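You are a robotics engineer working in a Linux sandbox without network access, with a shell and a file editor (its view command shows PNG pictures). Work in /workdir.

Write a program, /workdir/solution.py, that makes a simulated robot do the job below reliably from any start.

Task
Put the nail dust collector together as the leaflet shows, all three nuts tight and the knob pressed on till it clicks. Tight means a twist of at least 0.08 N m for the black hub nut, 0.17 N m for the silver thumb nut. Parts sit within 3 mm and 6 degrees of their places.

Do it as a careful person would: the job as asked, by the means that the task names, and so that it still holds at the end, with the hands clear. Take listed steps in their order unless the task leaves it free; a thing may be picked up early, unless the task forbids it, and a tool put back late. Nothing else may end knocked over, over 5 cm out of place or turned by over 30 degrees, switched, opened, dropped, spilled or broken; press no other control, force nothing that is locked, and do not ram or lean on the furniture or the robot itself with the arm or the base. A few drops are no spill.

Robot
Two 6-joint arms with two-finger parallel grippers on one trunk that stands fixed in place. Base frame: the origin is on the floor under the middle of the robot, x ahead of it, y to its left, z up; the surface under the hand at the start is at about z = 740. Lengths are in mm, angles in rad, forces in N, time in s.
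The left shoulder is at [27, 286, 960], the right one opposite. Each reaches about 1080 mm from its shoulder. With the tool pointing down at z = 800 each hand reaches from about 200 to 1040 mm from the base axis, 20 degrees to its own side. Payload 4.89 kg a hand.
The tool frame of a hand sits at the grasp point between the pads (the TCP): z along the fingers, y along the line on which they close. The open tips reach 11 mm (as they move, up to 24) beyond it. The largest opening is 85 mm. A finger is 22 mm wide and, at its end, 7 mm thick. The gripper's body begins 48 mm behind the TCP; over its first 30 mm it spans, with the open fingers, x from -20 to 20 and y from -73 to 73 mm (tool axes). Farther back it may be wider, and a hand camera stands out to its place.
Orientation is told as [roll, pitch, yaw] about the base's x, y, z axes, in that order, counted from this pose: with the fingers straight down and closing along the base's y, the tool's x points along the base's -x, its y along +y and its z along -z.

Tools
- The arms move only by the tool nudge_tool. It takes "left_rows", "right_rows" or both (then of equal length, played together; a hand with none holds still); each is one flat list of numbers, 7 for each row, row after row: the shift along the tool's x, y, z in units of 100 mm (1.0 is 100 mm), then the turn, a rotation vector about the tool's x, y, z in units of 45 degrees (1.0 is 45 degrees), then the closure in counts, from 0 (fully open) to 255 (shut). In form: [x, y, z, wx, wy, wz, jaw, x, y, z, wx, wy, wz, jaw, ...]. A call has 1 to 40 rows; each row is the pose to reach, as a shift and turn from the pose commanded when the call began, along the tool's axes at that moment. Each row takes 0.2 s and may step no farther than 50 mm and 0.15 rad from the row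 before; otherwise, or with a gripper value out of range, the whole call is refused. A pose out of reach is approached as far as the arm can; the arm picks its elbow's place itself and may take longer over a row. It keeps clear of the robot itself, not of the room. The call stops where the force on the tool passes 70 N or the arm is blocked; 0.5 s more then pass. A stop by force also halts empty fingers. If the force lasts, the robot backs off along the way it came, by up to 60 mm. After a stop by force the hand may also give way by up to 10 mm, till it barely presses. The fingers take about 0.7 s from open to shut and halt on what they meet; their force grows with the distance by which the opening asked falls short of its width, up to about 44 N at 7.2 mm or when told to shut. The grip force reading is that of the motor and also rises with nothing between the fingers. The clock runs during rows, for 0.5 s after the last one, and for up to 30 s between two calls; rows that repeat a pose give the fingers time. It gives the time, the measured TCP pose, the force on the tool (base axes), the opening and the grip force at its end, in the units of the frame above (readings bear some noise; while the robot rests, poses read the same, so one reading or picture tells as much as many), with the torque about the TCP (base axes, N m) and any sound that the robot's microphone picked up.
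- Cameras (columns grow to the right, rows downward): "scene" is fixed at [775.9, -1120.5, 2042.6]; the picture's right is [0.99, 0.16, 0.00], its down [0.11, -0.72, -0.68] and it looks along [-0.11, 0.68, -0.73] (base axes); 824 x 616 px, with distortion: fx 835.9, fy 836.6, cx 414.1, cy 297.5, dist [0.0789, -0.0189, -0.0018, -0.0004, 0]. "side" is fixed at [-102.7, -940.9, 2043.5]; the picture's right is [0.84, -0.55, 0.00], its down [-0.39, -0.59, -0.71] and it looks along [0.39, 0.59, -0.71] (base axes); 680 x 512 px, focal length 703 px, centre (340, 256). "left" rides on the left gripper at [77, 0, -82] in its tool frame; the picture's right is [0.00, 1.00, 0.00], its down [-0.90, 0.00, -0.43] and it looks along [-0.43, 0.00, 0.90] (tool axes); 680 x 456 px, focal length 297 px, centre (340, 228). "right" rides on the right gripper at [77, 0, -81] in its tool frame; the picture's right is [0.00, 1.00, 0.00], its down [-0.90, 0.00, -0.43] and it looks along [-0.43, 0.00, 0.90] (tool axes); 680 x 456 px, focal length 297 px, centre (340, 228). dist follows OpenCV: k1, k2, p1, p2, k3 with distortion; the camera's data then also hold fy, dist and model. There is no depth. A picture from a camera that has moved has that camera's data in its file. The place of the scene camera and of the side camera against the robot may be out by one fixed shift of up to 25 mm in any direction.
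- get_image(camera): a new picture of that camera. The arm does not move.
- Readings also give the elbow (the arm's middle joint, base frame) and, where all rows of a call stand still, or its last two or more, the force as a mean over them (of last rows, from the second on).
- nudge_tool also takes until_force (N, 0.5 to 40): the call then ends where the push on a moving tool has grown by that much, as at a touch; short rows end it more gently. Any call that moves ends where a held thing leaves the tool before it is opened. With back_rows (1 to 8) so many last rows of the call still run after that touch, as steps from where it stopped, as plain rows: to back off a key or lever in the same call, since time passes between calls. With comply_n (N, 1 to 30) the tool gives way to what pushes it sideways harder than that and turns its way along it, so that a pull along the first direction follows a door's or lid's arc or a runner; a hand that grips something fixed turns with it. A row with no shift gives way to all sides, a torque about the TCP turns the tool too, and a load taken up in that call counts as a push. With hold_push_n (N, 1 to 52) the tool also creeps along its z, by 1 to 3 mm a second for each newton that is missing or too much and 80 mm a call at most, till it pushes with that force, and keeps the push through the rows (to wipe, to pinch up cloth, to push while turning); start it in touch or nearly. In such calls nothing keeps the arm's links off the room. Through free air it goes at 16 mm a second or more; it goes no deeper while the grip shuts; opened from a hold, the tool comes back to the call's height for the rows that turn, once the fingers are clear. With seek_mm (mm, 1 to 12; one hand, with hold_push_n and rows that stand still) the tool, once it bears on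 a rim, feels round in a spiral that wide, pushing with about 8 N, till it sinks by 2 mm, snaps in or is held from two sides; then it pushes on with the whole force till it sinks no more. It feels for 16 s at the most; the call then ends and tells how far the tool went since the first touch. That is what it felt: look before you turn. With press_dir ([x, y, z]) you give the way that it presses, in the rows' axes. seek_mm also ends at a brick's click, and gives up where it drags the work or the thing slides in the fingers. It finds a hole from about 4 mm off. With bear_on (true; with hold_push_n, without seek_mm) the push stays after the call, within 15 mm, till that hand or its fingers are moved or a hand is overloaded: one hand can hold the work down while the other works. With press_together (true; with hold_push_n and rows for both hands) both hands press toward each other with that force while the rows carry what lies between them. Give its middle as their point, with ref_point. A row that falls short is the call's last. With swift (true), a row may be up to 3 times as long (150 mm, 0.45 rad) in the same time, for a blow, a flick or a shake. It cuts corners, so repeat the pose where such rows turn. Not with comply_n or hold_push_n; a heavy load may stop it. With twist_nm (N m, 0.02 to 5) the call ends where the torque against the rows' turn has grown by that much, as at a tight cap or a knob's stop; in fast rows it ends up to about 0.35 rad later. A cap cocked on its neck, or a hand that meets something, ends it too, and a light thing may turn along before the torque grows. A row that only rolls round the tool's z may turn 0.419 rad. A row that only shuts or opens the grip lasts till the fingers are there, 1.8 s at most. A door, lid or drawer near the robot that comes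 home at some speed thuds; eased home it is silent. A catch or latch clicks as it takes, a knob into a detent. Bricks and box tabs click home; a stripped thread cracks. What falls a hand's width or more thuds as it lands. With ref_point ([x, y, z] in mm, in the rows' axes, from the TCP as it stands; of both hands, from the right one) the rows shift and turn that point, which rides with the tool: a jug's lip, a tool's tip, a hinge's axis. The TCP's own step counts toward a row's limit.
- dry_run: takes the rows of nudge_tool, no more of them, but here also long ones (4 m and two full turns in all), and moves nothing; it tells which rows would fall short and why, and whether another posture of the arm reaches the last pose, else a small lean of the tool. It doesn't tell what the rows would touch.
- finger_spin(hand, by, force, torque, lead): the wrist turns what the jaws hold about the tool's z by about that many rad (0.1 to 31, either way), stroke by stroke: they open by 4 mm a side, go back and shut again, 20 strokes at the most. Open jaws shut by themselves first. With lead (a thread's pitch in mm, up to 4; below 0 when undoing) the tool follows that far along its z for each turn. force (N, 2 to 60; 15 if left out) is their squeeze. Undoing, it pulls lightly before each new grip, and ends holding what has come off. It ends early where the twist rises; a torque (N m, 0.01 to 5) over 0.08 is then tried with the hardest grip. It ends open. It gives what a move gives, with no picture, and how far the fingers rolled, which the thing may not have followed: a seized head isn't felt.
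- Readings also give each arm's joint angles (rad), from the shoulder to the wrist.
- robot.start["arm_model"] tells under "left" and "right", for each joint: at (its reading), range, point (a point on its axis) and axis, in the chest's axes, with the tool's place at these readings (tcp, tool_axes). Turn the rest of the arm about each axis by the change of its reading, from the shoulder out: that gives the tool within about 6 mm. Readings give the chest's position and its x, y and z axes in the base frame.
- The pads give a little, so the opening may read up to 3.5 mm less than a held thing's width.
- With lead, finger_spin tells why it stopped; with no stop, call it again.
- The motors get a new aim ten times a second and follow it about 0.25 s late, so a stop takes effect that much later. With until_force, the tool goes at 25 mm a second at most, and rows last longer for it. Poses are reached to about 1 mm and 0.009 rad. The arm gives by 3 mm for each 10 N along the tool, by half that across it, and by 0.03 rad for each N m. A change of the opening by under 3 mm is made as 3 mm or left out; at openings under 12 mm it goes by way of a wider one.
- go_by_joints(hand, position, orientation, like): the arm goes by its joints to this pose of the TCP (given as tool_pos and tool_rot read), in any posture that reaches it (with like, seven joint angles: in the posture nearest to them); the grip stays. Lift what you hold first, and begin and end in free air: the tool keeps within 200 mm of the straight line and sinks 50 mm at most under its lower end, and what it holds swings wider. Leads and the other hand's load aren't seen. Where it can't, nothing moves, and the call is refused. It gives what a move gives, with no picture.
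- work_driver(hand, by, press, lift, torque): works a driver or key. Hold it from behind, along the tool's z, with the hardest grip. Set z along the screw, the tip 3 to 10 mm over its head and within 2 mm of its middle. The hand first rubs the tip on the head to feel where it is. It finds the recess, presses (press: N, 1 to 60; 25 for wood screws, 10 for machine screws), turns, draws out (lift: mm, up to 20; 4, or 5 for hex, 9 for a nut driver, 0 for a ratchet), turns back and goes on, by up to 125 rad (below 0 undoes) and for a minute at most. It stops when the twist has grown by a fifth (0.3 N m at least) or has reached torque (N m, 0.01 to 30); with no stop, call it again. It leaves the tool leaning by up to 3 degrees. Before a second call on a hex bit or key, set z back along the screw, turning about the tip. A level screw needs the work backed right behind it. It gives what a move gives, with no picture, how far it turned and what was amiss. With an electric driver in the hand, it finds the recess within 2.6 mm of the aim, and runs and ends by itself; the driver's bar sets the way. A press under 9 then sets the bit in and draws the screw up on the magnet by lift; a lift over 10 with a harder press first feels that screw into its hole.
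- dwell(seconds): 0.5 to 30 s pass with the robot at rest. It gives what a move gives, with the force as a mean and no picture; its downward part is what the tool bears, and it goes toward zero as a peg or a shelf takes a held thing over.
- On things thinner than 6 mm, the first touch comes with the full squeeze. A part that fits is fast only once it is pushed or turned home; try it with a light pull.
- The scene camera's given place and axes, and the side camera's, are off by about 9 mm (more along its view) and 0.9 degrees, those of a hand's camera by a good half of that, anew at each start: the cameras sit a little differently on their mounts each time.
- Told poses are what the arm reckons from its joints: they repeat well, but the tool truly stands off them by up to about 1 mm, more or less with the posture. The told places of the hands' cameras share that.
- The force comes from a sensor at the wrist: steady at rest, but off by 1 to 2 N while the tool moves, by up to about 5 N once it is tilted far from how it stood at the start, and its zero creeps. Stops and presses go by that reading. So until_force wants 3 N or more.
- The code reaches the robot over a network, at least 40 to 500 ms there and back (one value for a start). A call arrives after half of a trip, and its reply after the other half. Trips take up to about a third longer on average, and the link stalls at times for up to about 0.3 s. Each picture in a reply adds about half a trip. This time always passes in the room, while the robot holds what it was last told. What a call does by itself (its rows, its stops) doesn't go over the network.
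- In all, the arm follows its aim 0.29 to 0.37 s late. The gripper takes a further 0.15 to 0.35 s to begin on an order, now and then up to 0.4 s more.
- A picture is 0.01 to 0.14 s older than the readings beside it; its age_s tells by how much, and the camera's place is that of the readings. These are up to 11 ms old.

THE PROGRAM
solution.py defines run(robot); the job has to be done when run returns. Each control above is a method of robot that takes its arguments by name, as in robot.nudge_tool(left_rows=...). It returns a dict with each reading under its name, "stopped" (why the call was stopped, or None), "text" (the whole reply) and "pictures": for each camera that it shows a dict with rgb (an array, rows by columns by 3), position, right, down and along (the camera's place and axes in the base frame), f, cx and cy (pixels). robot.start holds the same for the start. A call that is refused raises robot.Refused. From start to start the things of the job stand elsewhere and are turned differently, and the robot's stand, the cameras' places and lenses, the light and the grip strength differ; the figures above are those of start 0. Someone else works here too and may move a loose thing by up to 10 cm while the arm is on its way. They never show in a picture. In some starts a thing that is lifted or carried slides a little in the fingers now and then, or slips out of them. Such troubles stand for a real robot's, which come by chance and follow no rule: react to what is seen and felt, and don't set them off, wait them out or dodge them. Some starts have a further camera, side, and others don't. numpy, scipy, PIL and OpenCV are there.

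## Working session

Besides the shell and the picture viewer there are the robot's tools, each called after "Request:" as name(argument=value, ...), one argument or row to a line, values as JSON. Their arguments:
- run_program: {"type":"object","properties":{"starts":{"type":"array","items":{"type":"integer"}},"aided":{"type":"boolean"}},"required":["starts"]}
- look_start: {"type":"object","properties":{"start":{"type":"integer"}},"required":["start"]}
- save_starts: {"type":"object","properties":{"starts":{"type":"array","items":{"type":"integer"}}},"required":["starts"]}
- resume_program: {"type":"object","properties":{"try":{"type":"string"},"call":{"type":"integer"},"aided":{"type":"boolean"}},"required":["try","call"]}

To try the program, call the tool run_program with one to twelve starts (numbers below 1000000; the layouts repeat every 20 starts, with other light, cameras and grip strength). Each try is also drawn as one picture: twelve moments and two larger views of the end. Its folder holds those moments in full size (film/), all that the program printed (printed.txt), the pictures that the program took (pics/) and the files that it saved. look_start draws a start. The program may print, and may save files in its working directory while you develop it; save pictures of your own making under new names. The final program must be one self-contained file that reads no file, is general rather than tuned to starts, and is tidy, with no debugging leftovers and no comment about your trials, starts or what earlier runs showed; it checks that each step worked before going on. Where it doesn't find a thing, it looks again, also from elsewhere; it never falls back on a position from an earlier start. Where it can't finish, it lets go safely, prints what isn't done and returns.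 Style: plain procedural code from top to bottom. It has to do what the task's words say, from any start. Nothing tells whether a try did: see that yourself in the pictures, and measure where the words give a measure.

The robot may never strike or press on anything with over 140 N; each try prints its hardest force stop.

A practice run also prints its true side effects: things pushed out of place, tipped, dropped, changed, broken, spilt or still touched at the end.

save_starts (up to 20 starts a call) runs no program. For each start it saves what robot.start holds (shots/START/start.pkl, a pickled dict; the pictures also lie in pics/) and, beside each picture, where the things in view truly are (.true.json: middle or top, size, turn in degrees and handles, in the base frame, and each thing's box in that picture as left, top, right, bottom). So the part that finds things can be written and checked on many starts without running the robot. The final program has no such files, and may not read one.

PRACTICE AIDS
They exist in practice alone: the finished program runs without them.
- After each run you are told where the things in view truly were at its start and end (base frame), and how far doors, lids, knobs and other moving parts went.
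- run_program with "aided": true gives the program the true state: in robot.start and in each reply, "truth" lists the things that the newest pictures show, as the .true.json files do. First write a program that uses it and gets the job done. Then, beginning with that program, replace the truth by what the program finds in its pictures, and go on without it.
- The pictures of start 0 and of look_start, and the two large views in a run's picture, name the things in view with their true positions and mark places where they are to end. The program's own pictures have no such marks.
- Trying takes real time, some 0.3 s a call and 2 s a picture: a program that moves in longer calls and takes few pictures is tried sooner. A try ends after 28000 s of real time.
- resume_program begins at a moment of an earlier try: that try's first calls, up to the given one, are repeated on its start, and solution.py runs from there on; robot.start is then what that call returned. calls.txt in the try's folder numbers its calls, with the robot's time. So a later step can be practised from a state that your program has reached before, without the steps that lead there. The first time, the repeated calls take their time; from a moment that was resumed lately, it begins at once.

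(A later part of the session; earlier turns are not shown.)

```bash
cd /workdir; ls; ls dev; wc -l dev/a_core.py dev/b_find.py dev/c_look.py dev/d_handle.py dev/z_log.py; cat dev/a_core.py
```

```text
__pycache__
dev
dev_bak1
dev_bak2
pics
runs
shots
solution.py
start0
G.pkl
a_core.py
b_find.py
ba.py
ba2.py
build.sh
c_look.py
cases.pkl
cases.py
chk.py
d_handle.py
exp1.py
exp2.py
exp3.py
fing.py
geo.py
geo2.py
k.sh
left0.pkl
lib0.py
m1.png
m2.png
m3.png
mont.py
names.py
o1.py
off.py
old1
pl.sh
reach.py
sc0.png
sc10.png
summ.py
t1.py
t10.py
t11.py
t12.py
t13.py
t14.py
t15.py
t16.py
t17.py
t18.py
t19.py
t2.py
t20.py
t21.py
t22.py
t23.py
t24.py
t25.py
t26.py
t3.py
t4.py
t5.py
t6.py
t7.py
t8.py
t9.py
v.py
x0.npy
z_log.py
zz_drop.py
  613 dev/a_core.py
  279 dev/b_find.py
  208 dev/c_look.py
  534 dev/d_handle.py
   50 dev/z_log.py
 1684 total
"""Puts the nail dust collector together in the order of its leaflet.

Poses are 4 x 4 matrices in the base frame (mm).  A part's frame has its origin in the middle
of its underside; the housing's lies under the middle of the fan well, x along the two studs.
"""
from types import SimpleNamespace as Record

import cv2
import numpy as np
from scipy.optimize import least_squares
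from scipy.spatial.transform import Rotation

UP = np.array([0.0, 0.0, 1.0])
TOOL_DOWN = np.diag([-1.0, 1.0, -1.0])
CAMERA_AXES = np.array([[0.0, -0.90283, -0.43], [1.0, 0.0, 0.0], [0.0, -0.43, 0.90283]])
CAMERA_PLACE = np.array([77.05, 0.0, -81.7])
OPEN = 86.0
SHUT = 0.0
REACH = 805.0
SWING = 2.2
CLEAR = 104.0

job = Record()
arms = {}


class Trouble(Exception):
    """A go at a step that went wrong."""


class HousingMoved(Trouble):
    def __str__(self):
        return "the housing is not where it was"


class Slipped(Trouble):
    def __str__(self):
        return "it slipped out of the fingers"


class Lost(Trouble):
    """A part that no picture shows."""


# ---------------------------------------------------------------- poses

def pose(place=(0, 0, 0), axes=None):
    result = np.eye(4)
    result[:3, 3] = place
    if axes is not None:
        result[:3, :3] = axes
    return result


def turn(vector):
    return Rotation.from_rotvec(vector).as_matrix()


def turn_of(axes):
    return Rotation.from_matrix(axes[:3, :3]).as_rotvec()


def flat(place, yaw=0.0):
    return pose(place, turn(UP * yaw))


def inverse(frame):
    return pose(-frame[:3, 3] @ frame[:3, :3], frame[:3, :3].T)


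def apply(frame, points):
    return np.asarray(points, float) @ frame[:3, :3].T + frame[:3, 3]


def shifted(frame, by):
    return pose(frame[:3, 3] + by, frame[:3, :3])


def at_height(frame, z):
    return shifted(frame, UP * (z - frame[2, 3]))


def wrap(angle, period=2 * np.pi):
    return (angle + period / 2) % period - period / 2


def yaw_of(frame):
    """Heading of a part or of a tool, taken from its y axis."""
    return np.arctan2(-frame[0, 1], frame[1, 1])


def tilt_of(frame):
    return np.arccos(np.clip(frame[2, 2], -1, 1))


def tool_axes(yaw, pitch=0.0):
    return turn(UP * yaw) @ turn([0, pitch, 0]) @ TOOL_DOWN


# ---------------------------------------------------------------- the arms

def send(control, **arguments):
    """Makes a call and keeps its readings."""
    job.reply = getattr(job.robot, control)(**arguments)
    job.heard += str(job.reply.get("heard") or "")
    return job.reply


def reading(hand, name):
    return np.array(job.reply[f"{hand}_{name}"], float)


def told_pose(hand):
    return pose(reading(hand, "tool_pos"), Rotation.from_euler("xyz", reading(hand, "tool_rot")).as_matrix() @ TOOL_DOWN)


def tool_pose(hand):
    """The tool's pose, in the frame that this hand's camera measures in."""
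    return shifted(told_pose(hand), arms[hand].bias)


def counts(gap):
    return float(np.clip(round((86.5 - gap) / 0.34), 0, 255)) if gap < OPEN else 0.0


def tip_depth(gap):
    """How far the finger tips reach beyond the TCP at this opening."""
    return np.sqrt(57.15 ** 2 - (gap / 2 - 5.8) ** 2) - 33.5


def between(start, goal, share):
    """A pose on the way; the heading never passes through the wrist's stop at half a turn."""
    yaw0, yaw1 = yaw_of(start), yaw_of(goal)
    rest0, rest1 = turn(-UP * yaw0) @ start[:3, :3], turn(-UP * yaw1) @ goal[:3, :3]
    axes = turn(UP * (yaw0 + share * (yaw1 - yaw0))) @ turn(share * turn_of(rest1 @ rest0.T)) @ rest0
    return pose(start[:3, 3] + share * (goal[:3, 3] - start[:3, 3]), axes)


def leg(start, goal, step, angle_step):
    middle = between(start, goal, 0.5)
    angle = sum(np.linalg.norm(turn_of(inverse(a) @ b)) for a, b in ((start, middle), (middle, goal)))
    count = int(max(1, np.ceil(np.linalg.norm(goal[:3, 3] - start[:3, 3]) / step), np.ceil(angle / angle_step)))
    return [between(start, goal, (i + 1) / count) for i in range(count)]


def move(hand, *goals, gap=None, step=45.0, rest=0, **options):
    """Takes the tool through these poses.  Tells whether a touch that was asked for ended it."""
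    arm = arms[hand]
    arm.gap = arm.gap if gap is None else gap
    poses = [arm.aim]
    for goal in goals:
        poses += leg(poses[-1], goal, step, 0.135)
    poses = poses[1:] + poses[-1:] * rest
    while poses:
        rows, start = [], arm.aim
        while poses and len(rows) < 40 * 7 and (not rows or np.linalg.norm(rows[-4:-1]) < 3.2):
            arm.aim, poses = poses[0], poses[1:]
            change = inverse(start) @ arm.aim
            rows += [*(change[:3, 3] / 100), *(turn_of(change) / (np.pi / 4)), counts(arm.gap)]
        reply = send("nudge_tool", **{f"{hand}_rows": [round(float(x), 6) for x in rows]}, **options)
        if "as much as was asked" in (reply["stopped"] or ""):
            way = arm.aim[:3, 3] - start[:3, 3]
            arm.aim = shifted(arm.aim, way * (way @ (tool_pose(hand) - arm.aim)[:3, 3]) / max(way @ way, 1e-9))
            arm.doubt[2, 2] += 2.0
            return True
        if reply["stopped"] or "out of reach" in reply["text"]:
            reset_aim(hand)
            if "left the tool" in (reply["stopped"] or ""):
                raise Slipped
            raise Trouble(reply["stopped"] or "a pose is out of reach")
    return False


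def reset_aim(hand):
    """After a stop, the commanded pose is only known to lie near the measured one."""
    arm = arms[hand]
    arm.aim, arm.doubt = tool_pose(hand), np.diag([1.0] * 3 + [0.012] * 3) ** 2
    arm.rested = arm.aim[:3, 3]


def refine_aim(hand):
    """Rows count from the commanded pose, so a Kalman filter keeps track of it whenever the hand rests in free air."""
    arm, tool = arms[hand], tool_pose(hand)
    lever = np.eye(6)
    lever[:3, 3:] = np.cross(np.eye(3), arm.aim[:3, 3] - arm.rested).T
    doubt = lever @ arm.doubt @ lever.T + np.diag([0.12] * 3 + [0.0003] * 3) ** 2
    gain = doubt @ np.linalg.inv(doubt + np.diag([0.3] * 3 + [0.005] * 3) ** 2)
    change = gain @ np.r_[(tool - arm.aim)[:3, 3], turn_of(tool @ inverse(arm.aim))]
    arm.aim = pose(arm.aim[:3, 3] + change[:3], turn(change[3:]) @ arm.aim[:3, :3])
    arm.doubt, arm.rested = doubt - gain @ doubt, arm.aim[:3, 3]


def lower(hand, z, force=6, step=5.0):
    """Goes straight down to this height, or to a touch.  Tells whether it touched."""
    return move(hand, at_height(arms[hand].aim, z), step=step, until_force=force)


def travel(hand, goal, gap=None, step=45.0):
    """Goes to a pose in free air, no lower than either end, and comes to rest there."""
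    arm = arms[hand]
    rise = goal[2, 3] - arm.aim[2, 3]
    move(hand, *[within_reach(hand, at_height(arm.aim, goal[2, 3]))] * int(rise > 20), goal, gap=gap, step=step, rest=1)
    refine_aim(hand)


def set_gap(hand, gap):
    move(hand, arms[hand].aim, gap=gap)
    return float(reading(hand, "finger_gap"))


def stretch(hand, tool):
    """How far the arm's two long links must reach for this pose of the tool."""
    arm = arms[hand]
    wrist = tool[:3, 3] - 242 * tool[:3, 2] - arm.shoulder
    bearing = np.arctan2(wrist[1], wrist[0]) + arm.side * np.arcsin(min(1, 134 / np.hypot(*wrist[:2])))
    across = np.array([-np.sin(bearing), np.cos(bearing), 0])
    link = np.cross(tool[:3, 2], across)
    return np.linalg.norm(wrist + arm.side * 134 * across - 100 * link / np.linalg.norm(link))


def within_reach(hand, tool):
    inward = (arms[hand].shoulder - tool[:3, 3]) * [1, 1, 0]
    while stretch(hand, tool) > REACH:
        tool = shifted(tool, 3 * inward / np.linalg.norm(inward))
    return tool


def reaches(hand, place):
    return stretch(hand, pose([*place[:2], job.table + CLEAR + 35], TOOL_DOWN)) < REACH


def park(hand):
    travel(hand, pose([450, 480 * arms[hand].side, job.table + 210], TOOL_DOWN))
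    arms[hand].parked = True


def call_on(hand):
    """Gets the other arm out of the way of this one."""
    for other in arms:
        if other != hand and not arms[other].parked:
            park(other)
    arms[hand].parked = False


# ---------------------------------------------------------------- pictures

def make_view(hand, shot, gap):
    left, _, right = np.linalg.svd(np.array([shot["right"], shot["down"], shot["along"]], float).T)
    rgb = np.asarray(shot["rgb"], np.float32)
    smooth = cv2.GaussianBlur(rgb, (0, 0), 0.7)
    view = Record(hand=hand, told=pose(shot["position"], left @ right), rgb=smooth, gap=gap, focal=shot["f"],
                  centre=np.array([shot["cx"], shot["cy"]]) - 0.5, fields={}, matches={})
    view.covered = cover(view, [apply(view_tool(view), hull) for hull in gripper_hulls(gap)])
    return view


def look(hand):
    shot = job.robot.get_image(camera=hand)["pictures"][hand]
    return make_view(hand, shot, float(reading(hand, "finger_gap")))


def view_camera(view):
    return view.told @ arms[view.hand].mount


def view_tool(view):
    return view.told @ inverse(pose(arms[view.hand].camera_place, CAMERA_AXES))


def project(view, points):
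    local = apply(inverse(view_camera(view)), points)
    return local[..., :2] / np.maximum(local[..., 2:], 1.0) * view.focal + view.centre


def box_corners(x0, x1, y0, y1, z0, z1):
    return np.array([(x, y, z) for x in (x0, x1) for y in (y0, y1) for z in (z0, z1)], float)


def gripper_hulls(gap):
    """Convex pieces of the gripper in the tool frame."""
    half, tip = gap / 2, tip_depth(gap)
    finger = [box_corners(-11, 11, half, half + 7.5, tip - 38, tip),
              box_corners(-8, 8, half, half + 14, tip - 45, tip - 6),
              np.vstack([box_corners(-15, 15, half - 1, half + 33, tip - 56, tip - 40), box_corners(-20, 20, 5, 66, -75, -62)])]
    return finger + [hull * [1, -1, 1] for hull in finger] + [box_corners(-20, 20, -35, 35, -75, -48)]


def cover(view, hulls, margin=3):
    """The part of the picture that these convex bodies hide."""
    mask = np.zeros(view.rgb.shape[:2], np.uint8)
    for hull in hulls:
        outline = np.clip(project(view, hull), -5000, 5000).astype(np.int32)
        cv2.fillConvexPoly(mask, cv2.convexHull(outline), 1)
    return cv2.dilate(mask, np.ones((2 * margin + 1,) * 2, np.uint8)) > 0


def in_sight(view, pixels):
    limit = np.array(view.covered.shape[::-1]) - 4
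    inside = ((pixels > 3) & (pixels < limit)).all(-1)
    index = np.clip(pixels + 0.5, 0, limit).astype(int)
    return inside & ~view.covered[index[..., 1], index[..., 0]]


def sample(image, pixels):
    pixels = pixels.astype(np.float32)
    return cv2.remap(image, pixels[..., 0], pixels[..., 1], cv2.INTER_LINEAR, borderMode=cv2.BORDER_REPLICATE)


# ---------------------------------------------------------------- edge models
# An edge sample is a point, a tangent (anticlockwise from above) and a shade:
# 1 where the inside is the brighter side, -1 where it is the darker, 0 where that varies.

def line(a, b, spacing, shade=0, trim=2.0):
    a, b = np.array(a, float), np.array(b, float)
    length = np.linalg.norm(b - a)
    along = np.linspace(trim, length - trim, max(2, int(length / spacing)))[:, None]
    return np.c_[a + along * (b - a) / length, np.tile([*((b - a) / length), shade], (len(along), 1))]


def rectangle(x0, x1, y0, y1, z, spacing, shade=0, trim=3.0):
    corners = [(x0, y0, z), (x1, y0, z), (x1, y1, z), (x0, y1, z)]
    return np.vstack([line(corners[i - 1], corners[i], spacing, shade, trim) for i in range(4)])


def square(half, z, spacing, shade=0):
    return rectangle(-half, half, -half, half, z, spacing, shade)


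def circle(radius, z, count, shade=0, x=0.0, y=0.0):
    angle = np.arange(count) * 2 * np.pi / count
    zero = np.zeros(count)
    return np.c_[x + radius * np.cos(angle), y + radius * np.sin(angle), zero + z, -np.sin(angle), np.cos(angle), zero, zero + shade]


def flanks(radius, z0, z1, eye, spacing, shade=0, x=0.0, y=0.0):
    """The two lines at which an upright cylinder turns away from the eye."""
    bearing = np.arctan2(eye[1] - y, eye[0] - x)
    distance = np.hypot(eye[0] - x, eye[1] - y)
    if distance < 1.5 * radius:
        return np.zeros((0, 7))
    spread = np.arccos(radius / distance)
    a, b = [(x + radius * np.cos(t), y + radius * np.sin(t)) for t in (bearing + spread, bearing - spread)]
    return np.vstack([line((*a, z0), (*a, z1), spacing, shade, 1.0), line((*b, z1), (*b, z0), spacing, shade, 1.0)])


def faces_eye(edges, eye):
    towards = eye - edges[:, :3]
    return towards[:, 0] * edges[:, 4] - towards[:, 1] * edges[:, 3] > 0


def near(edges, eye):
    return edges[faces_eye(edges, eye)]


def far(edges, eye):
    return edges[~faces_eye(edges, eye)]


def in_the_open(points, eye, boxes):
    """Which points lie behind none of the boxes."""
    ray = (eye - points)[:, None]
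    ray[np.abs(ray) < 1e-9] = 1e-9
    boxes = np.array(boxes, float)
    low, high = (boxes[:, 0::2] + 0.5 - points[:, None]) / ray, (boxes[:, 1::2] - 0.5 - points[:, None]) / ray
    return (np.maximum(low, high).min(2) < np.maximum(np.minimum(low, high).max(2), 0)).all(1)


def unhidden(edges, eye, boxes):
    return edges[in_the_open(edges[:, :3], eye, boxes)] if boxes else edges


def behind_disc(edges, eye, radius, z):
    share = (z - edges[:, 2]) / (eye[2] - edges[:, 2])
    crossing = edges[:, :2] + share[:, None] * (eye[:2] - edges[:, :2])
    return (share > 1e-6) & (share < 1) & (np.hypot(*crossing.T) < radius)


def walls(outer, inner, top):
    """The four boxes between two rectangles."""
    return [(outer[0], inner[0], *outer[2:], -50, top), (inner[1], outer[1], *outer[2:], -50, top),
            (*outer[:2], outer[2], inner[2], -50, top), (*outer[:2], inner[3], outer[3], -50, top)]


RIM = 53.0
OUTLINE = (-94.3, 94.3, -125.5, 71.1)
WELL = 60.5
RECESS = (-85.3, 36.8, -118.5, -77.1)
STUD_X = 78.7
STUD_TOP = 88.0
STEM = (66.5, -98.0)
STEM_TOP = 63.0
FILTER_FLOOR = 54.0
GRILLE_FLOOR = 74.0
WALLS = walls((*OUTLINE[:2], RECESS[3], OUTLINE[3]), (-WELL, WELL) * 2, RIM)
DECK = walls((*OUTLINE[:3], -WELL), RECESS, RIM) + [(*OUTLINE[:3], -WELL, -50, 47)]
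BODY = [*WALLS, *DECK, (*OUTLINE, -50, 8), *walls((-26.2, 26.2) * 2, (-20.8, 20.8) * 2, 13),
        (STEM[0] - 4, STEM[0] + 4, STEM[1] - 4, STEM[1] + 4, -50, STEM_TOP), *[(x - 4, x + 4, -4, 4, -50, STUD_TOP) for x in (-STUD_X, STUD_X)]]


def fitted(name):
    return any(seat.part.name == name for seat in job.taken)


def fitted_bulk(above=0.0):
    """Boxes round the fitted parts that reach over this height."""
    return [box for seat in job.taken for box in seat.bulk if box[5] > above]


def solids():
    """Boxes of the housing and of the fitted parts, but for the fan, between whose blades things can sink."""
    return BODY + fitted_bulk(45)


def clear_of_housing(points, eye):
    """Which of these base-frame points the housing does not hide."""
    to_housing = inverse(job.housing)
    return in_the_open(apply(to_housing, points), apply(to_housing, eye), WALLS + DECK + fitted_bulk(RIM))


def housing_edges(eye):
    edges = [rectangle(*OUTLINE, RIM, 7, 1, 5), square(WELL, RIM, 7, -1), rectangle(*RECESS, RIM, 7, -1)]
    if not fitted("motor"):
        edges += [far(square(26.2, 13, 4, -1), eye), near(square(26.2, 8.5, 4, -1), eye),
                  near(square(20.8, 13, 4, 1), eye), far(square(20.8, 8.3, 4, 1), eye)]
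    for x in (-STUD_X, STUD_X):
        edges.append(flanks(3, 78, STUD_TOP - 1, eye, 1, 0, x) if fitted("filter") else flanks(3, RIM + 1, 76, eye, 3, -1, x))
    if fitted("grille") and not fitted("knob"):
        edges += [flanks(3, RIM, STEM_TOP - 1, eye, 0.5, 0, *STEM), near(circle(3, RIM, 24, -1, *STEM), eye)]
    return unhidden(np.vstack(edges), eye, WALLS + fitted_bulk())


def assembly_edges(eye):
    """The housing with whatever covers it."""
    for name, model, z in (("grille", grille_edges, GRILLE_FLOOR), ("filter", filter_edges, FILTER_FLOOR)):
        if fitted(name):
            lid = model(eye - UP * z) + [0, 0, z, 0, 0, 0, 0]
            return np.vstack([housing_edges(eye), unhidden(lid, eye, fitted_bulk(80))])
    return housing_edges(eye)


def motor_edges(eye):
    corners = [line((x, y, 0), (x, y, 14), 3) for x in (-19.8, 19.8) for y in (-19.8, 19.8)] * int(eye[2] < 0.5 * np.hypot(*eye[:2]))
    edges = np.vstack([square(19.85, 13.8, 2.5), square(20, 0.3, 4), flanks(3, 15, 40, eye, 2), *corners])
    return unhidden(edges, eye, [(-20, 20, -20, 20, 0.1, 14)])


def fan_edges(eye):
    return np.vstack([circle(14.5, 16, 36), circle(3.15, 16, 20, -1)])


def nut_edges(eye, radius, height, shade):
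    """A knurled head with a hole, on a narrower collar."""
    top = circle(radius - 0.9, height, 40)
    lower, collar = circle(radius - 0.2, 4.2, 30, shade * np.sign(eye[2] - 4.2)), circle(8.0, 0, 24, shade * np.sign(eye[2]))
    sides = [flanks(radius - 0.2, 4, height - 1, eye, 1.5, shade)]
    if eye[2] > height:
        collar = near(collar, eye)
        rim = circle(radius - 0.3, height - 0.6, 40, shade)
        edges = [near(top, eye), far(rim, eye), circle(3.15, height, 20, -1), near(lower, eye),
                 collar[~behind_disc(collar, eye, radius + 0.3, 4.2)]]
    elif eye[2] < 0:
        edges = [near(top, eye), circle(3.15, 0, 20, 1), collar, lower[~behind_disc(lower, eye, 8.4, 0)]]
    else:
        edges = [near(top, eye), near(lower, eye), near(collar, eye)]
    return np.vstack(edges + sides)


def hub_nut_edges(eye):
    return nut_edges(eye, 11.0, 13.0, -1)


def thumb_nut_edges(eye):
    return nut_edges(eye, 12.4, 14.0, 0)


def knob_edges(eye):
    top, bottom = circle(12.1, 17, 40), circle(13.1, 0.2, 40)
    rim = circle(12.8, 16.5, 40)
    if eye[2] > 17:
        return np.vstack([near(top, eye), far(rim, eye), near(bottom, eye), flanks(13.2, 0, 16, eye, 1.5)])
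    return np.vstack([near(top, eye), bottom if eye[2] < 0 else near(bottom, eye), flanks(13.2, 0, 16, eye, 1.5)])


def filter_edges(eye):
    return np.vstack([far(rectangle(-92, 92, -67, 67, 20, 5, -1), eye), near(rectangle(-92, 92, -67, 67, 0, 7, -1), eye),
                      near(rectangle(-92, 92, -67, 67, 20, 7), eye),
                      rectangle(6, 64.7, -61, 61, 20, 6), rectangle(-64.7, -6, -61, 61, 20, 6),
                      circle(3.7, 20, 16, -1, -STUD_X), circle(3.7, 20, 16, -1, STUD_X)])


def grille_edges(eye):
    return np.vstack([rectangle(-92, 92, -67, 67, 2.5, 4), rectangle(-5, 5, -18, 18, 18, 3, 0, 1.5),
                      circle(3.7, 2.5, 16, 0, -STUD_X), circle(3.7, 2.5, 16, 0, STUD_X)])


def pad_edges(eye):
    """The foot of the black base, and the outline of the cushion: a box whose edges are rounded by 10 mm."""
    top, bottom = (rectangle(-50.1, 50.1, -9.7, 9.7, z, 3, 0, 1.0) for z in (23.6, 16.6))
    cushion = np.vstack([far(top, eye), near(bottom, eye)])
    normal = np.cross(cushion[:, 3:6], eye - cushion[:, :3])
    cushion[:, :3] += 10.1 * normal / np.linalg.norm(normal, axis=1)[:, None]
    return np.vstack([cushion, near(rectangle(-59.6, 59.6, -19.3, 19.3, 0.8, 4, -1), eye)])


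# ---------------------------------------------------------------- fitting models to pictures

def seen_edges(model, frame, view):
    """The model's samples in the picture: base-frame points, pixels, outward normals and shades."""
    edges = model(apply(inverse(frame), view_camera(view)[:3, 3]))
    points = apply(frame, edges[:, :3])
    pixels = project(view, points)
    tangent = project(view, apply(frame, edges[:, :3] + 0.1 * edges[:, 3:6])) - pixels
    normals = np.c_[-tangent[:, 1], tangent[:, 0]] / (np.linalg.norm(tangent, axis=1)[:, None] + 1e-12)
    keep = in_sight(view, pixels)
    return points[keep], pixels[keep], normals[keep], edges[keep, 6]


def find_edges(view, pixels, normals, shades, span):
    """Offset along its normal, and contrast, of the best edge near each pixel."""
    offsets = np.arange(-span - 1, span + 1.01, 0.5)
    across = pixels[:, None] + offsets[None, :, None] * normals[:, None]
    along = np.c_[normals[:, 1], -normals[:, 0]][:, None]
    profile = sum(sample(view.rgb, across + k * along) for k in (-1, 0, 1)) / 3
    change = profile[:, 2:] - profile[:, :-2]
    contrast = np.linalg.norm(change, axis=2) * (change.sum(2) * shades[:, None] <= 0)
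    before, middle, after = contrast[:, :-2], contrast[:, 1:-1], contrast[:, 2:]
    merit = np.sqrt(middle) * ((middle >= before) & (middle > after)) * np.exp(-0.7 * (offsets[2:-2] / span) ** 2)
    pick = np.arange(len(pixels)), merit.argmax(1)
    fraction = 0.25 * (before[pick] - after[pick]) / np.minimum(before[pick] - 2 * middle[pick] + after[pick], -1e-6)
    return offsets[2:-2][pick[1]] + np.clip(fraction, -0.5, 0.5), middle[pick] * (merit[pick] > 0)


def fit(model, guess, views, loose, spans=(4, 3, 2, 1.5, 1.5), mount=False):
    """Moves a model onto the edges in the views.

    loose: how far the guess may be out along x, y, z (mm) and about them (rad).  With mount, the
    camera's seat on its hand is solved for as well.  Gives the pose and the share of edges found.
    """
    arm = arms[views[0].hand]
    frame, support = guess.copy(), 0.0
    stiffness = 1 / np.r_[loose, [8.0] * 3, [0.02] * 3][:12 if mount else 6]
    for span in spans:
        slopes, offsets, weights, total = [], [], [], 0
        for view in views:
            camera, samples = view_camera(view), seen_edges(model, frame, view)
            total += len(samples[0])
            if model not in (housing_edges, assembly_edges):
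                keep = clear_of_housing(samples[0], camera[:3, 3])
                samples = [values[keep] for values in samples]
            points, pixels, normals, shades = samples
            if len(points) < 4:
                continue
            offset, contrast = find_edges(view, pixels, normals, shades, span)
            local = apply(inverse(camera), points)
            slope = np.c_[normals, -np.sum(normals * local[:, :2], 1) / local[:, 2]] * view.focal / local[:, 2:]
            outer = slope @ camera[:3, :3].T
            slopes.append(np.c_[outer, np.cross(points - frame[:3, 3], outer), -slope, np.cross(slope, local)][:, :len(stiffness)])
            offsets.append(offset)
            weights.append(np.clip((contrast - 2.5) / 8, 0, 1))
        if sum(map(len, offsets)) < 12:
            return guess.copy(), 0.0
        slopes, offsets, weights = np.vstack(slopes), np.concatenate(offsets), np.concatenate(weights)
        drift = np.r_[frame[:3, 3] - guess[:3, 3], turn_of(frame[:3, :3] @ guess[:3, :3].T), arm.mount[:3, 3], turn_of(arm.mount)]
        change = np.zeros(len(stiffness))
        for scale in (span / 2, span / 3, span / 4, span / 4):
            robust = weights / (1 + ((offsets - slopes @ change) / scale) ** 2)
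            change = np.linalg.solve(slopes.T @ (slopes * robust[:, None]) + np.diag(stiffness ** 2),
                                     slopes.T @ (robust * offsets) - stiffness ** 2 * drift[:len(stiffness)])
        frame = pose(frame[:3, 3] + change[:3], turn(change[3:6]) @ frame[:3, :3])
        if mount:
            arm.mount = arm.mount @ pose(change[6:9], turn(change[9:]))
        support = float(np.sum((np.abs(offsets - slopes @ change) < 0.9) * np.minimum(1, 3 * weights)) / max(len(offsets), total / 2))
    return frame, support


def edge_field(view, blur):
    """For each pixel, the direction of the edge there as a doubled angle; short where the edge is faint."""
    if blur not in view.fields:
        dx, dy = (cv2.Sobel(view.rgb, cv2.CV_32F, *order) / 8 for order in ((1, 0), (0, 1)))
        xx, yy, xy = (dx * dx).sum(2), (dy * dy).sum(2), (dx * dy).sum(2)
        field = np.dstack([xx - yy, 2 * xy]) / (xx + yy + 5.0 ** 2)[..., None] * ~view.covered[..., None]
        view.fields[blur] = cv2.GaussianBlur(field.astype(np.float32), (0, 0), blur)
    return view.fields[blur]


def patch(reach, step):
    """Level shifts that cover a disc."""
    ticks = np.arange(-(reach // step), reach // step + 1) * step
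    return np.array([(x, y, 0.0) for x in ticks for y in ticks if np.hypot(x, y) <= reach])


def edge_scores(model, frame, views, shifts, blur, thin):
    """How well the model's edges run along those in the pictures, for each shift of this pose."""
    total, count = np.zeros(len(shifts)), 0
    for view in views:
        points, _, normals, _ = (values[::thin] for values in seen_edges(model, frame, view))
        if len(points):
            lens = np.array([[view.focal, 0, view.centre[0]], [0, view.focal, view.centre[1]], [0, 0, 1]])
            to_camera = inverse(view_camera(view))
            rays, moves = (np.float32(lens @ values.T) for values in (apply(to_camera, points), shifts @ to_camera[:3, :3].T))
            x, y, z = (ray + moved[:, None] for ray, moved in zip(rays, moves))
            z = np.maximum(z, 1)
            doubled = np.c_[normals[:, 0] ** 2 - normals[:, 1] ** 2, 2 * normals[:, 0] * normals[:, 1]]
            total += cv2.remap(edge_field(view, blur), x / z, y / z, cv2.INTER_LINEAR).reshape(len(shifts), -1) @ np.float32(doubled.ravel())
            count += len(points)
    return total / (count + 20 / thin)


def slide(model, guesses, views, shifts, blur=1.0, thin=1):
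    """Tries the model at each guess with each shift.  Gives the pose that matches best, and its score."""
    scores = np.array([edge_scores(model, frame, views, shifts, blur, thin) for frame in guesses])
    guess, shift = np.unravel_index(scores.argmax(), scores.shape)
    return (shifted(guesses[guess], shifts[shift]) if scores.max() > 0 else guesses[0]), scores.max()
```

```bash
cd /workdir; cat dev/b_find.py
```

```text
# ---------------------------------------------------------------- the parts
# colour: log(red / green), log(blue / green), their spread, and the range of log brightness against the table.
# size: radius of the whole part; face: height of what shows that colour, and its share of that circle.
# period: the turn after which the part looks the same, 0 for a round one.
# hull: points on the part's outside.
# width, top, depth: what the fingers take, how high that reaches, and how far down they go on it.

def define(name, edges, colour, size, face, period, hull=None, width=0.0, top=0.0, depth=0.0):
    return Record(name=name, edges=edges, colour=colour, size=size, face=face, period=period, hull=hull, width=width, top=top, depth=depth)


def slab(x, y, *heights):
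    return np.vstack([rectangle(-x, x, -y, y, z, 12, 0, 0)[:, :3] for z in heights])


def rings(*pairs):
    return np.vstack([circle(radius, z, 16)[:, :3] for radius, z in pairs])


BOARD_TOP = 8.0
WOOD = (0.2, -0.33, 0.08, -0.9, 2.0)
BOARD = (-0.15, 0.13, 0.07, -0.8, 2.0)
HOUSING = define("housing", assembly_edges, (0.0, 0.0, 0.06, -0.2, 2.0), 135.0, (RIM, 0.75), 2 * np.pi)
MOTOR = define("motor", motor_edges, (0.0, 0.02, 0.06, -0.4, 2.0), 29.0, (14.0, 0.75), np.pi / 2,
               np.vstack([slab(20, 20, 0, 14), slab(2, 2, 41)]), 40.0, 14.0, 9.0)
FAN = define("fan", fan_edges, (-0.85, -0.07, 0.3, -1.0, 2.0), 53.0, (14.0, 0.65), 0.0,
             rings((15, 0), (51, 4), (51, 11), (15, 16)), 30.0, 16.0, 5.0)
HUB_NUT = define("hub nut", hub_nut_edges, (0.0, 0.0, 0.12, -9.0, -0.5), 12.0, (12.0, 0.8), 0.0,
                 rings((8, 0), (11, 4), (11, 13)), 22.0, 13.0, 8.0)
FILTER = define("filter", filter_edges, (0.0, 0.02, 0.07, -1.2, 0.0), 114.0, (20.0, 0.5), np.pi,
                slab(92, 67, 0, 20), 12.0, 20.0, 9.0)
GRILLE = define("grille", grille_edges, (0.18, -0.58, 0.09, -0.8, 2.0), 114.0, (3.0, 0.25), np.pi,
                np.vstack([slab(92, 67, 0, 3), slab(5, 18, 18)]), 11.0, 18.0, 12.0)
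THUMB_NUT = define("thumb nut", thumb_nut_edges, (0.04, -0.04, 0.085, -1.2, 2.0), 13.5, (13.0, 0.8), 0.0,
                   rings((8, 0), (12.3, 4), (12.3, 14)), 24.6, 14.0, 9.0)
KNOB = define("knob", knob_edges, (0.72, 0.33, 0.2, -1.6, 2.0), 15.0, (15.0, 0.9), 0.0,
              rings((13, 0), (13, 17)), 26.0, 17.0, 11.0)
PAD = define("pad", pad_edges, (0.2, 0.04, 0.07, -0.5, 2.0), 63.0, (28.0, 0.45), np.pi,
             np.vstack([slab(59.5, 19.5, 0, 25), slab(52, 12, 33)]), 39.0, 33.0, 12.0)
PALE = (MOTOR, THUMB_NUT)
BULKY = (FILTER, GRILLE, PAD)

LEVEL = (5, 5, 3, 1e-3, 1e-3, 0.1)
FREE = (4, 4, 4, 0.3, 0.3, 0.3)
IN_HAND = (1, 1, 1, 0.03, 0.03, 0.03)
GRID = 2.0
AREA = np.dstack(np.meshgrid(np.arange(330, 980, GRID), np.arange(-740, 800, GRID), indexing="ij"))


# ---------------------------------------------------------------- finding things

def likeness(view, colour):
    """For each pixel, from 0 to 1, how well it matches a colour.  The table's wood gives the white balance."""
    if colour in view.matches:
        return view.matches[colour]
    red, blue, spread, darkest, brightest = colour
    arm, logs = arms[view.hand], np.log(view.rgb + 4)
    if arm.balance is None:
        shown = logs[~view.covered]
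        warmth = shown[:, 0] - shown[:, 2]
        arm.balance = np.median(shown[warmth > np.percentile(warmth, 80) - 0.15], 0) - [WOOD[0], 0, WOOD[1]]
    levels = logs - (arm.balance + [red, 0, blue]).astype(np.float32)
    # A channel near white may be clipped, and truly brighter than it reads.
    levels = np.minimum(levels + 0.012 * np.clip(view.rgb - 238, 0, 10), levels.max(2, keepdims=True))
    green = levels[..., 1]
    match = np.exp(-((levels[..., 0] - green) ** 2 + (levels[..., 2] - green) ** 2) / (2 * spread ** 2))
    view.matches[colour] = match * np.clip(np.minimum(green - darkest, brightest - green) / 0.2 + 0.5, 0, 1)
    return view.matches[colour]


def bareness(view):
    """For each pixel, how well it matches the bare table or a bare parts board."""
    return np.maximum(likeness(view, WOOD), likeness(view, BOARD))


def level_pixels(view, z, grid=AREA):
    return project(view, np.dstack([grid, np.full(grid.shape[:2], z)]))


def disc_mean(values, seen, outer, inner=0.0):
    """The mean of what is seen in a disc or ring round each grid point; less where little of it is seen."""
    ticks = np.arange(-(outer // GRID), outer // GRID + 1) * GRID
    radius = np.hypot(ticks[:, None], ticks)
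    kernel = ((radius <= outer) & (radius >= inner)).astype(np.float32)
    total, count = (cv2.filter2D(x.astype(np.float32), -1, kernel, borderType=cv2.BORDER_CONSTANT) for x in (values * seen, seen))
    return total / np.maximum(count, 0.7 * kernel.sum())


def stand_out(part, view, image, pixels):
    """How much higher an image reads where the part would be than round it, for each point of a level grid."""
    seen, values = in_sight(view, pixels), sample(image, pixels)
    return (disc_mean(values, seen, 0.88 * part.size) - disc_mean(values, seen, part.size + 13, part.size + 4)) / part.face[1]


def peaks(score, places, spacing, count, least):
    """The places with the highest scores, and those scores."""
    found = []
    while len(found) < count and score.max() > least:
        place = places[np.unravel_index(score.argmax(), score.shape)]
        found.append((place, min(1.0, score.max())))
        score = score * (np.linalg.norm(places - place, axis=-1) > spacing)
    return found


def blobs(part, view, wanted):
    """The places on the table, among the wanted ones, where the part's colour stands out most."""
    pixels, bare = level_pixels(view, job.table + BOARD_TOP / 2 + part.face[0]), bareness(view)
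    score = wanted * stand_out(part, view, 1 - bare if part is HOUSING and fitted("filter") else likeness(view, part.colour), pixels)
    if part.size < 30:
        score *= np.clip(0.4 + 1.5 * disc_mean(sample(bare, pixels), in_sight(view, pixels), part.size + 13, part.size + 4), 0, 1)
    return peaks(score, AREA, 1.2 * part.size, 2 if part.size > 50 else 4, 0.25)


def middle_of(part, frame):
    return apply(frame, (0, (OUTLINE[2] + OUTLINE[3]) / 2 if part is HOUSING else 0, part.top / 2))


def centred(part, middle, axes):
    return pose(middle, axes) @ pose((0, 0, -part.top / 2))


def spun(frame, angles, about):
    return [frame @ pose(about) @ flat((0, 0, 0), angle) @ pose(-about) for angle in angles]


def match_upright(part, place, view, reach):
    """The upright pose near this place that suits the picture best, and the share of its edges found."""
    middle = middle_of(part, np.eye(4)) * [1, 1, 0]
    step = 4.0 if part.size > 100 else 2.0
    angles = np.arange(0, part.period, 1.3 * step / part.size) if part.period else [0.0]
    frame, _ = slide(part.edges, spun(pose(place - middle), angles, middle), [view], patch(reach, step), step / 2)
    angles = np.arange(-2, 3) * 0.4 * step / part.size if part.period else [0.0]
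    frame, _ = slide(part.edges, spun(frame, angles, middle), [view], patch(step, step / 3))
    return fit(part.edges, frame, [view], LEVEL)


def apart(place, other):
    return np.linalg.norm(np.asarray(place)[..., :2] - np.asarray(other)[:2], axis=-1)


def sightings(part, view, wanted):
    """Poses at which this picture may show the part standing on the table, each with its merit."""
    found, floor = [], job.table + (0 if part is HOUSING else BOARD_TOP / 2)
    for place, colour in blobs(part, view, wanted):
        frame, support = match_upright(part, np.array([*place, floor]), view, 4 + part.size * (0.5 if part is GRILLE else 0.25))
        found.append((frame, colour * support))
    return found


def attitudes(part, yaw, wide):
    """The ways in which a part may lie, roughly at this heading."""
    tilts = [0, 22, 45, 68, 90, 108, 125, 158, 180] if part.size < 30 else [0, 8, 16, 24, 33, 44][:6 if wide else 4]
    turns = np.arange(-8, 9) * 7 if wide and part.size > 30 else np.arange(-3, 4) * 7 if wide else np.array([-4, 0, 4])
    found = []
    for tilt in np.radians(tilts):
        count = max(1, int((26 if part.period else 15) * np.sin(tilt) + 3 * (0 < tilt < 3)))
        for bearing in np.arange(count) * 2 * np.pi / count:
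            lean = turn(tilt * np.array([np.cos(bearing), np.sin(bearing), 0]))
            headings = yaw + turns / part.size if part.period and (part.size > 30 or tilt < 0.5) else [bearing]
            found += [lean @ turn(UP * heading) for heading in headings]
    return found


def depth_in(points, boxes):
    """How deep the deepest of these points lies in a box of the housing's frame; below 0, how far all stay clear."""
    local, boxes = apply(inverse(job.housing), points)[:, None], np.array(boxes)
    return np.minimum(local - boxes[:, 0::2], boxes[:, 1::2] - local).min(2).max()


def resting(part, frame):
    """From 0 to 1, how well the part can rest at this pose: neither sunk into something nor afloat."""
    points = apply(frame, part.hull)
    lowest = points[:, 2].min() - job.table
    sunk = max(depth_in(points, solids()), -lowest)
    afloat = min(-depth_in(points, BODY + fitted_bulk()), lowest - BOARD_TOP)
    return max(0.75, 1 - 0.03 * max(0, afloat - 3)) / (1 + (max(0, sunk - 2) / 5) ** 2)


def tinted(part, frame, views):
    """Up to 1, whether the part's colour shows at this pose.  The pale parts take on that of what is round them."""
    middle, shown = middle_of(part, frame), [0.0]
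    points = middle + 0.6 * (apply(frame, part.hull) - middle)
    for view in views:
        pixels = project(view, points)
        seen = in_sight(view, pixels) & clear_of_housing(points, view_camera(view)[:3, 3])
        shown += [*sample(likeness(view, part.colour), pixels[None])[0, seen]]
    return 1.0 if part in PALE else min(1.0, 0.4 + 5 * np.mean(shown))


def best_fit(part, starts, views, spans=(4, 3, 2, 1.5, 1.5)):
    """Fits the part from each of these poses.  Gives the likeliest pose and its merit."""
    fits = [fit(part.edges, start, views, FREE, spans) for start in starts]
    return max(((frame, support * resting(part, frame) * tinted(part, frame, views)) for frame, support in fits), key=lambda item: item[1])


def match_any(part, guess, views):
    """The pose near a guess, at any lean, that suits pictures from several sides best, and its merit."""
    step = 1.7 if part.size < 30 else 2.5
    shifts = np.vstack([patch(12, step) + UP * step * k for k in range(-4, 5)])
    tries = [slide(part.edges, [centred(part, middle_of(part, guess), axes)], views, shifts, step, thin=2)
             for axes in attitudes(part, yaw_of(guess), False)]
    starts = [guess] + [frame for frame, _ in sorted(tries, key=lambda item: -item[1])[:25]]
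    return best_fit(part, starts, views, (4, 3, 3, 2, 2, 1.5, 1.5))


def match_fallen(part, views, places, yaw, step):
    """Lets the part down at each of these places in each attitude.  Gives the pose that suits the pictures best, and its merit."""
    ticks, middle = np.arange(-300, 301, GRID), places.mean(0)
    relief = terrain(middle + np.dstack(np.meshgrid(ticks, ticks))).astype(np.float32)
    levels = np.arange(0, 3 if terrain(places).all() and part.size < 30 else 14, 1.5 * step)
    tries = []
    for axes in attitudes(part, yaw, True):
        frame = centred(part, [*middle, job.table + 20 + terrain(places).mean()], axes)
        hull = apply(frame, part.hull)
        under = sample(relief, (places[:, None] + hull[:, :2] - 2 * middle + 300) / GRID)
        shifts = np.c_[places - middle, (job.table + under - hull[:, 2]).max(1)]
        tries.append(slide(part.edges, [frame], views, np.vstack([shifts + UP * z for z in levels]), 0.8 * step, thin=1 if part is GRILLE else 2))
    starts = [frame for frame, _ in sorted(tries, key=lambda item: -item[1])[:25]]
    return best_fit(part, starts, views, (8, 6, 5) * (step > 3) + (4, 3, 3, 2, 2, 1.5, 1.5))


def terrain(places):
    """How high the housing and what is fitted to it stand over the table at these places."""
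    local = (places - job.housing[:2, 3]) @ job.housing[:2, :2]
    return np.max([box[5] * within(local, box[:4]) for box in BODY + fitted_bulk()], 0)


def within(points, box, margin=0.0):
    return ((points > np.array(box[0::2]) - margin) & (points < np.array(box[1::2]) + margin)).all(-1)


def at_a_fitted_nut(places):
    """Which places lie by a thumb nut that is on already."""
    nuts = [apart(places, apply(job.housing, seat.place)) < 14 for seat in job.taken if seat.part is THUMB_NUT]
    return np.any(nuts + [np.zeros(places.shape[:-1], bool)], 0)


def lies_free(part, frame, views):
    """Whether bare table, a board or the housing lies round a pose, as it does not round a picture on the leaflet."""
    ring = circle(part.size + 12, job.table + BOARD_TOP / 2, 24, 0, *middle_of(part, frame)[:2])[None, :, :3]
    bare = [(sample(bareness(view), project(view, ring)) > 0.2) & in_sight(view, project(view, ring)) for view in views]
    return np.mean(np.any(bare + [terrain(ring[..., :2]) > 0], 0))


def hunt(part, views, last):
    """Searches pictures from several sides for a part that may have fallen anywhere round its last pose.

    It shows by its colour or, where that is also the housing's, by its edges.  Gives its pose and a merit.
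    """
    ticks = np.arange(-200, 201, GRID)
    grid = last[:2, 3] + np.dstack(np.meshgrid(ticks, ticks, indexing="ij"))
    heights, ground = np.arange(6, 110, 6.0), terrain(grid)
    over = heights[:, None, None] - ground - part.top / 2
    wanted = (over > -8) & (over < 12 + 0.6 * part.size) & (apart(grid, last[:3, 3]) < 180) & ~at_a_fitted_nut(grid)
    places = np.stack([np.dstack([grid, np.full(grid.shape[:2], job.table + z)]) for z in heights])
    pale, score = part in PALE, 0
    for view in views:
        colour = likeness(view, part.colour)
        beside = colour * ~cover(view, [apply(job.housing, box_corners(*OUTLINE, 0, ground.max().clip(RIM, 77)))] * pale)
        score += np.array([stand_out(part, view, colour if z > 40 else beside, project(view, level)) for z, level in zip(heights, places)])
    score *= wanted / len(views)
    spots = [spot for side in (ground > 0, ground == 0) for spot in peaks(score * side, places, 20, 3 if part.size < 30 else 1, 0.1)]
    regions = [(apart(grid, place) < 6 + part.size / 2) & (score.max(0) > 0.5 * merit * (part.size > 30)) for place, merit in spots]
    regions += [(ground > 0) & (apart(grid, apply(job.housing, (x, y, 0))) < 68) for x in (-47, 47) for y in (-76, 22) if pale]
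    every = 1 if part.size < 30 else 2
    regions = [grid[::every, ::every][(region & wanted.any(0))[::every, ::every]] for region in regions]
    found = [match_fallen(part, views, region, yaw_of(last), every * GRID) for region in regions if len(region)]
    for frame, merit in found: trace(f"hunt credit {credit(part, frame, views):.2f}", frame, merit)
    return max(((frame, merit * credit(part, frame, views)) for frame, merit in found), key=lambda item: item[1], default=(last, 0.0))


def credit(part, frame, views):
    """From 0 to 1, how far a match at this pose is to be believed."""
    middle = middle_of(part, frame)
    misses = sum(apart(tool[:3, 3], middle) < 30 for tool in job.misses)
    pale_on_pale = part in PALE and terrain(middle[:2]) > 0
    return min(1.0, 0.45 + 0.7 * lies_free(part, frame, views)) * 0.92 ** misses * (0.78 if pale_on_pale else 1) * ~at_a_fitted_nut(middle)
```

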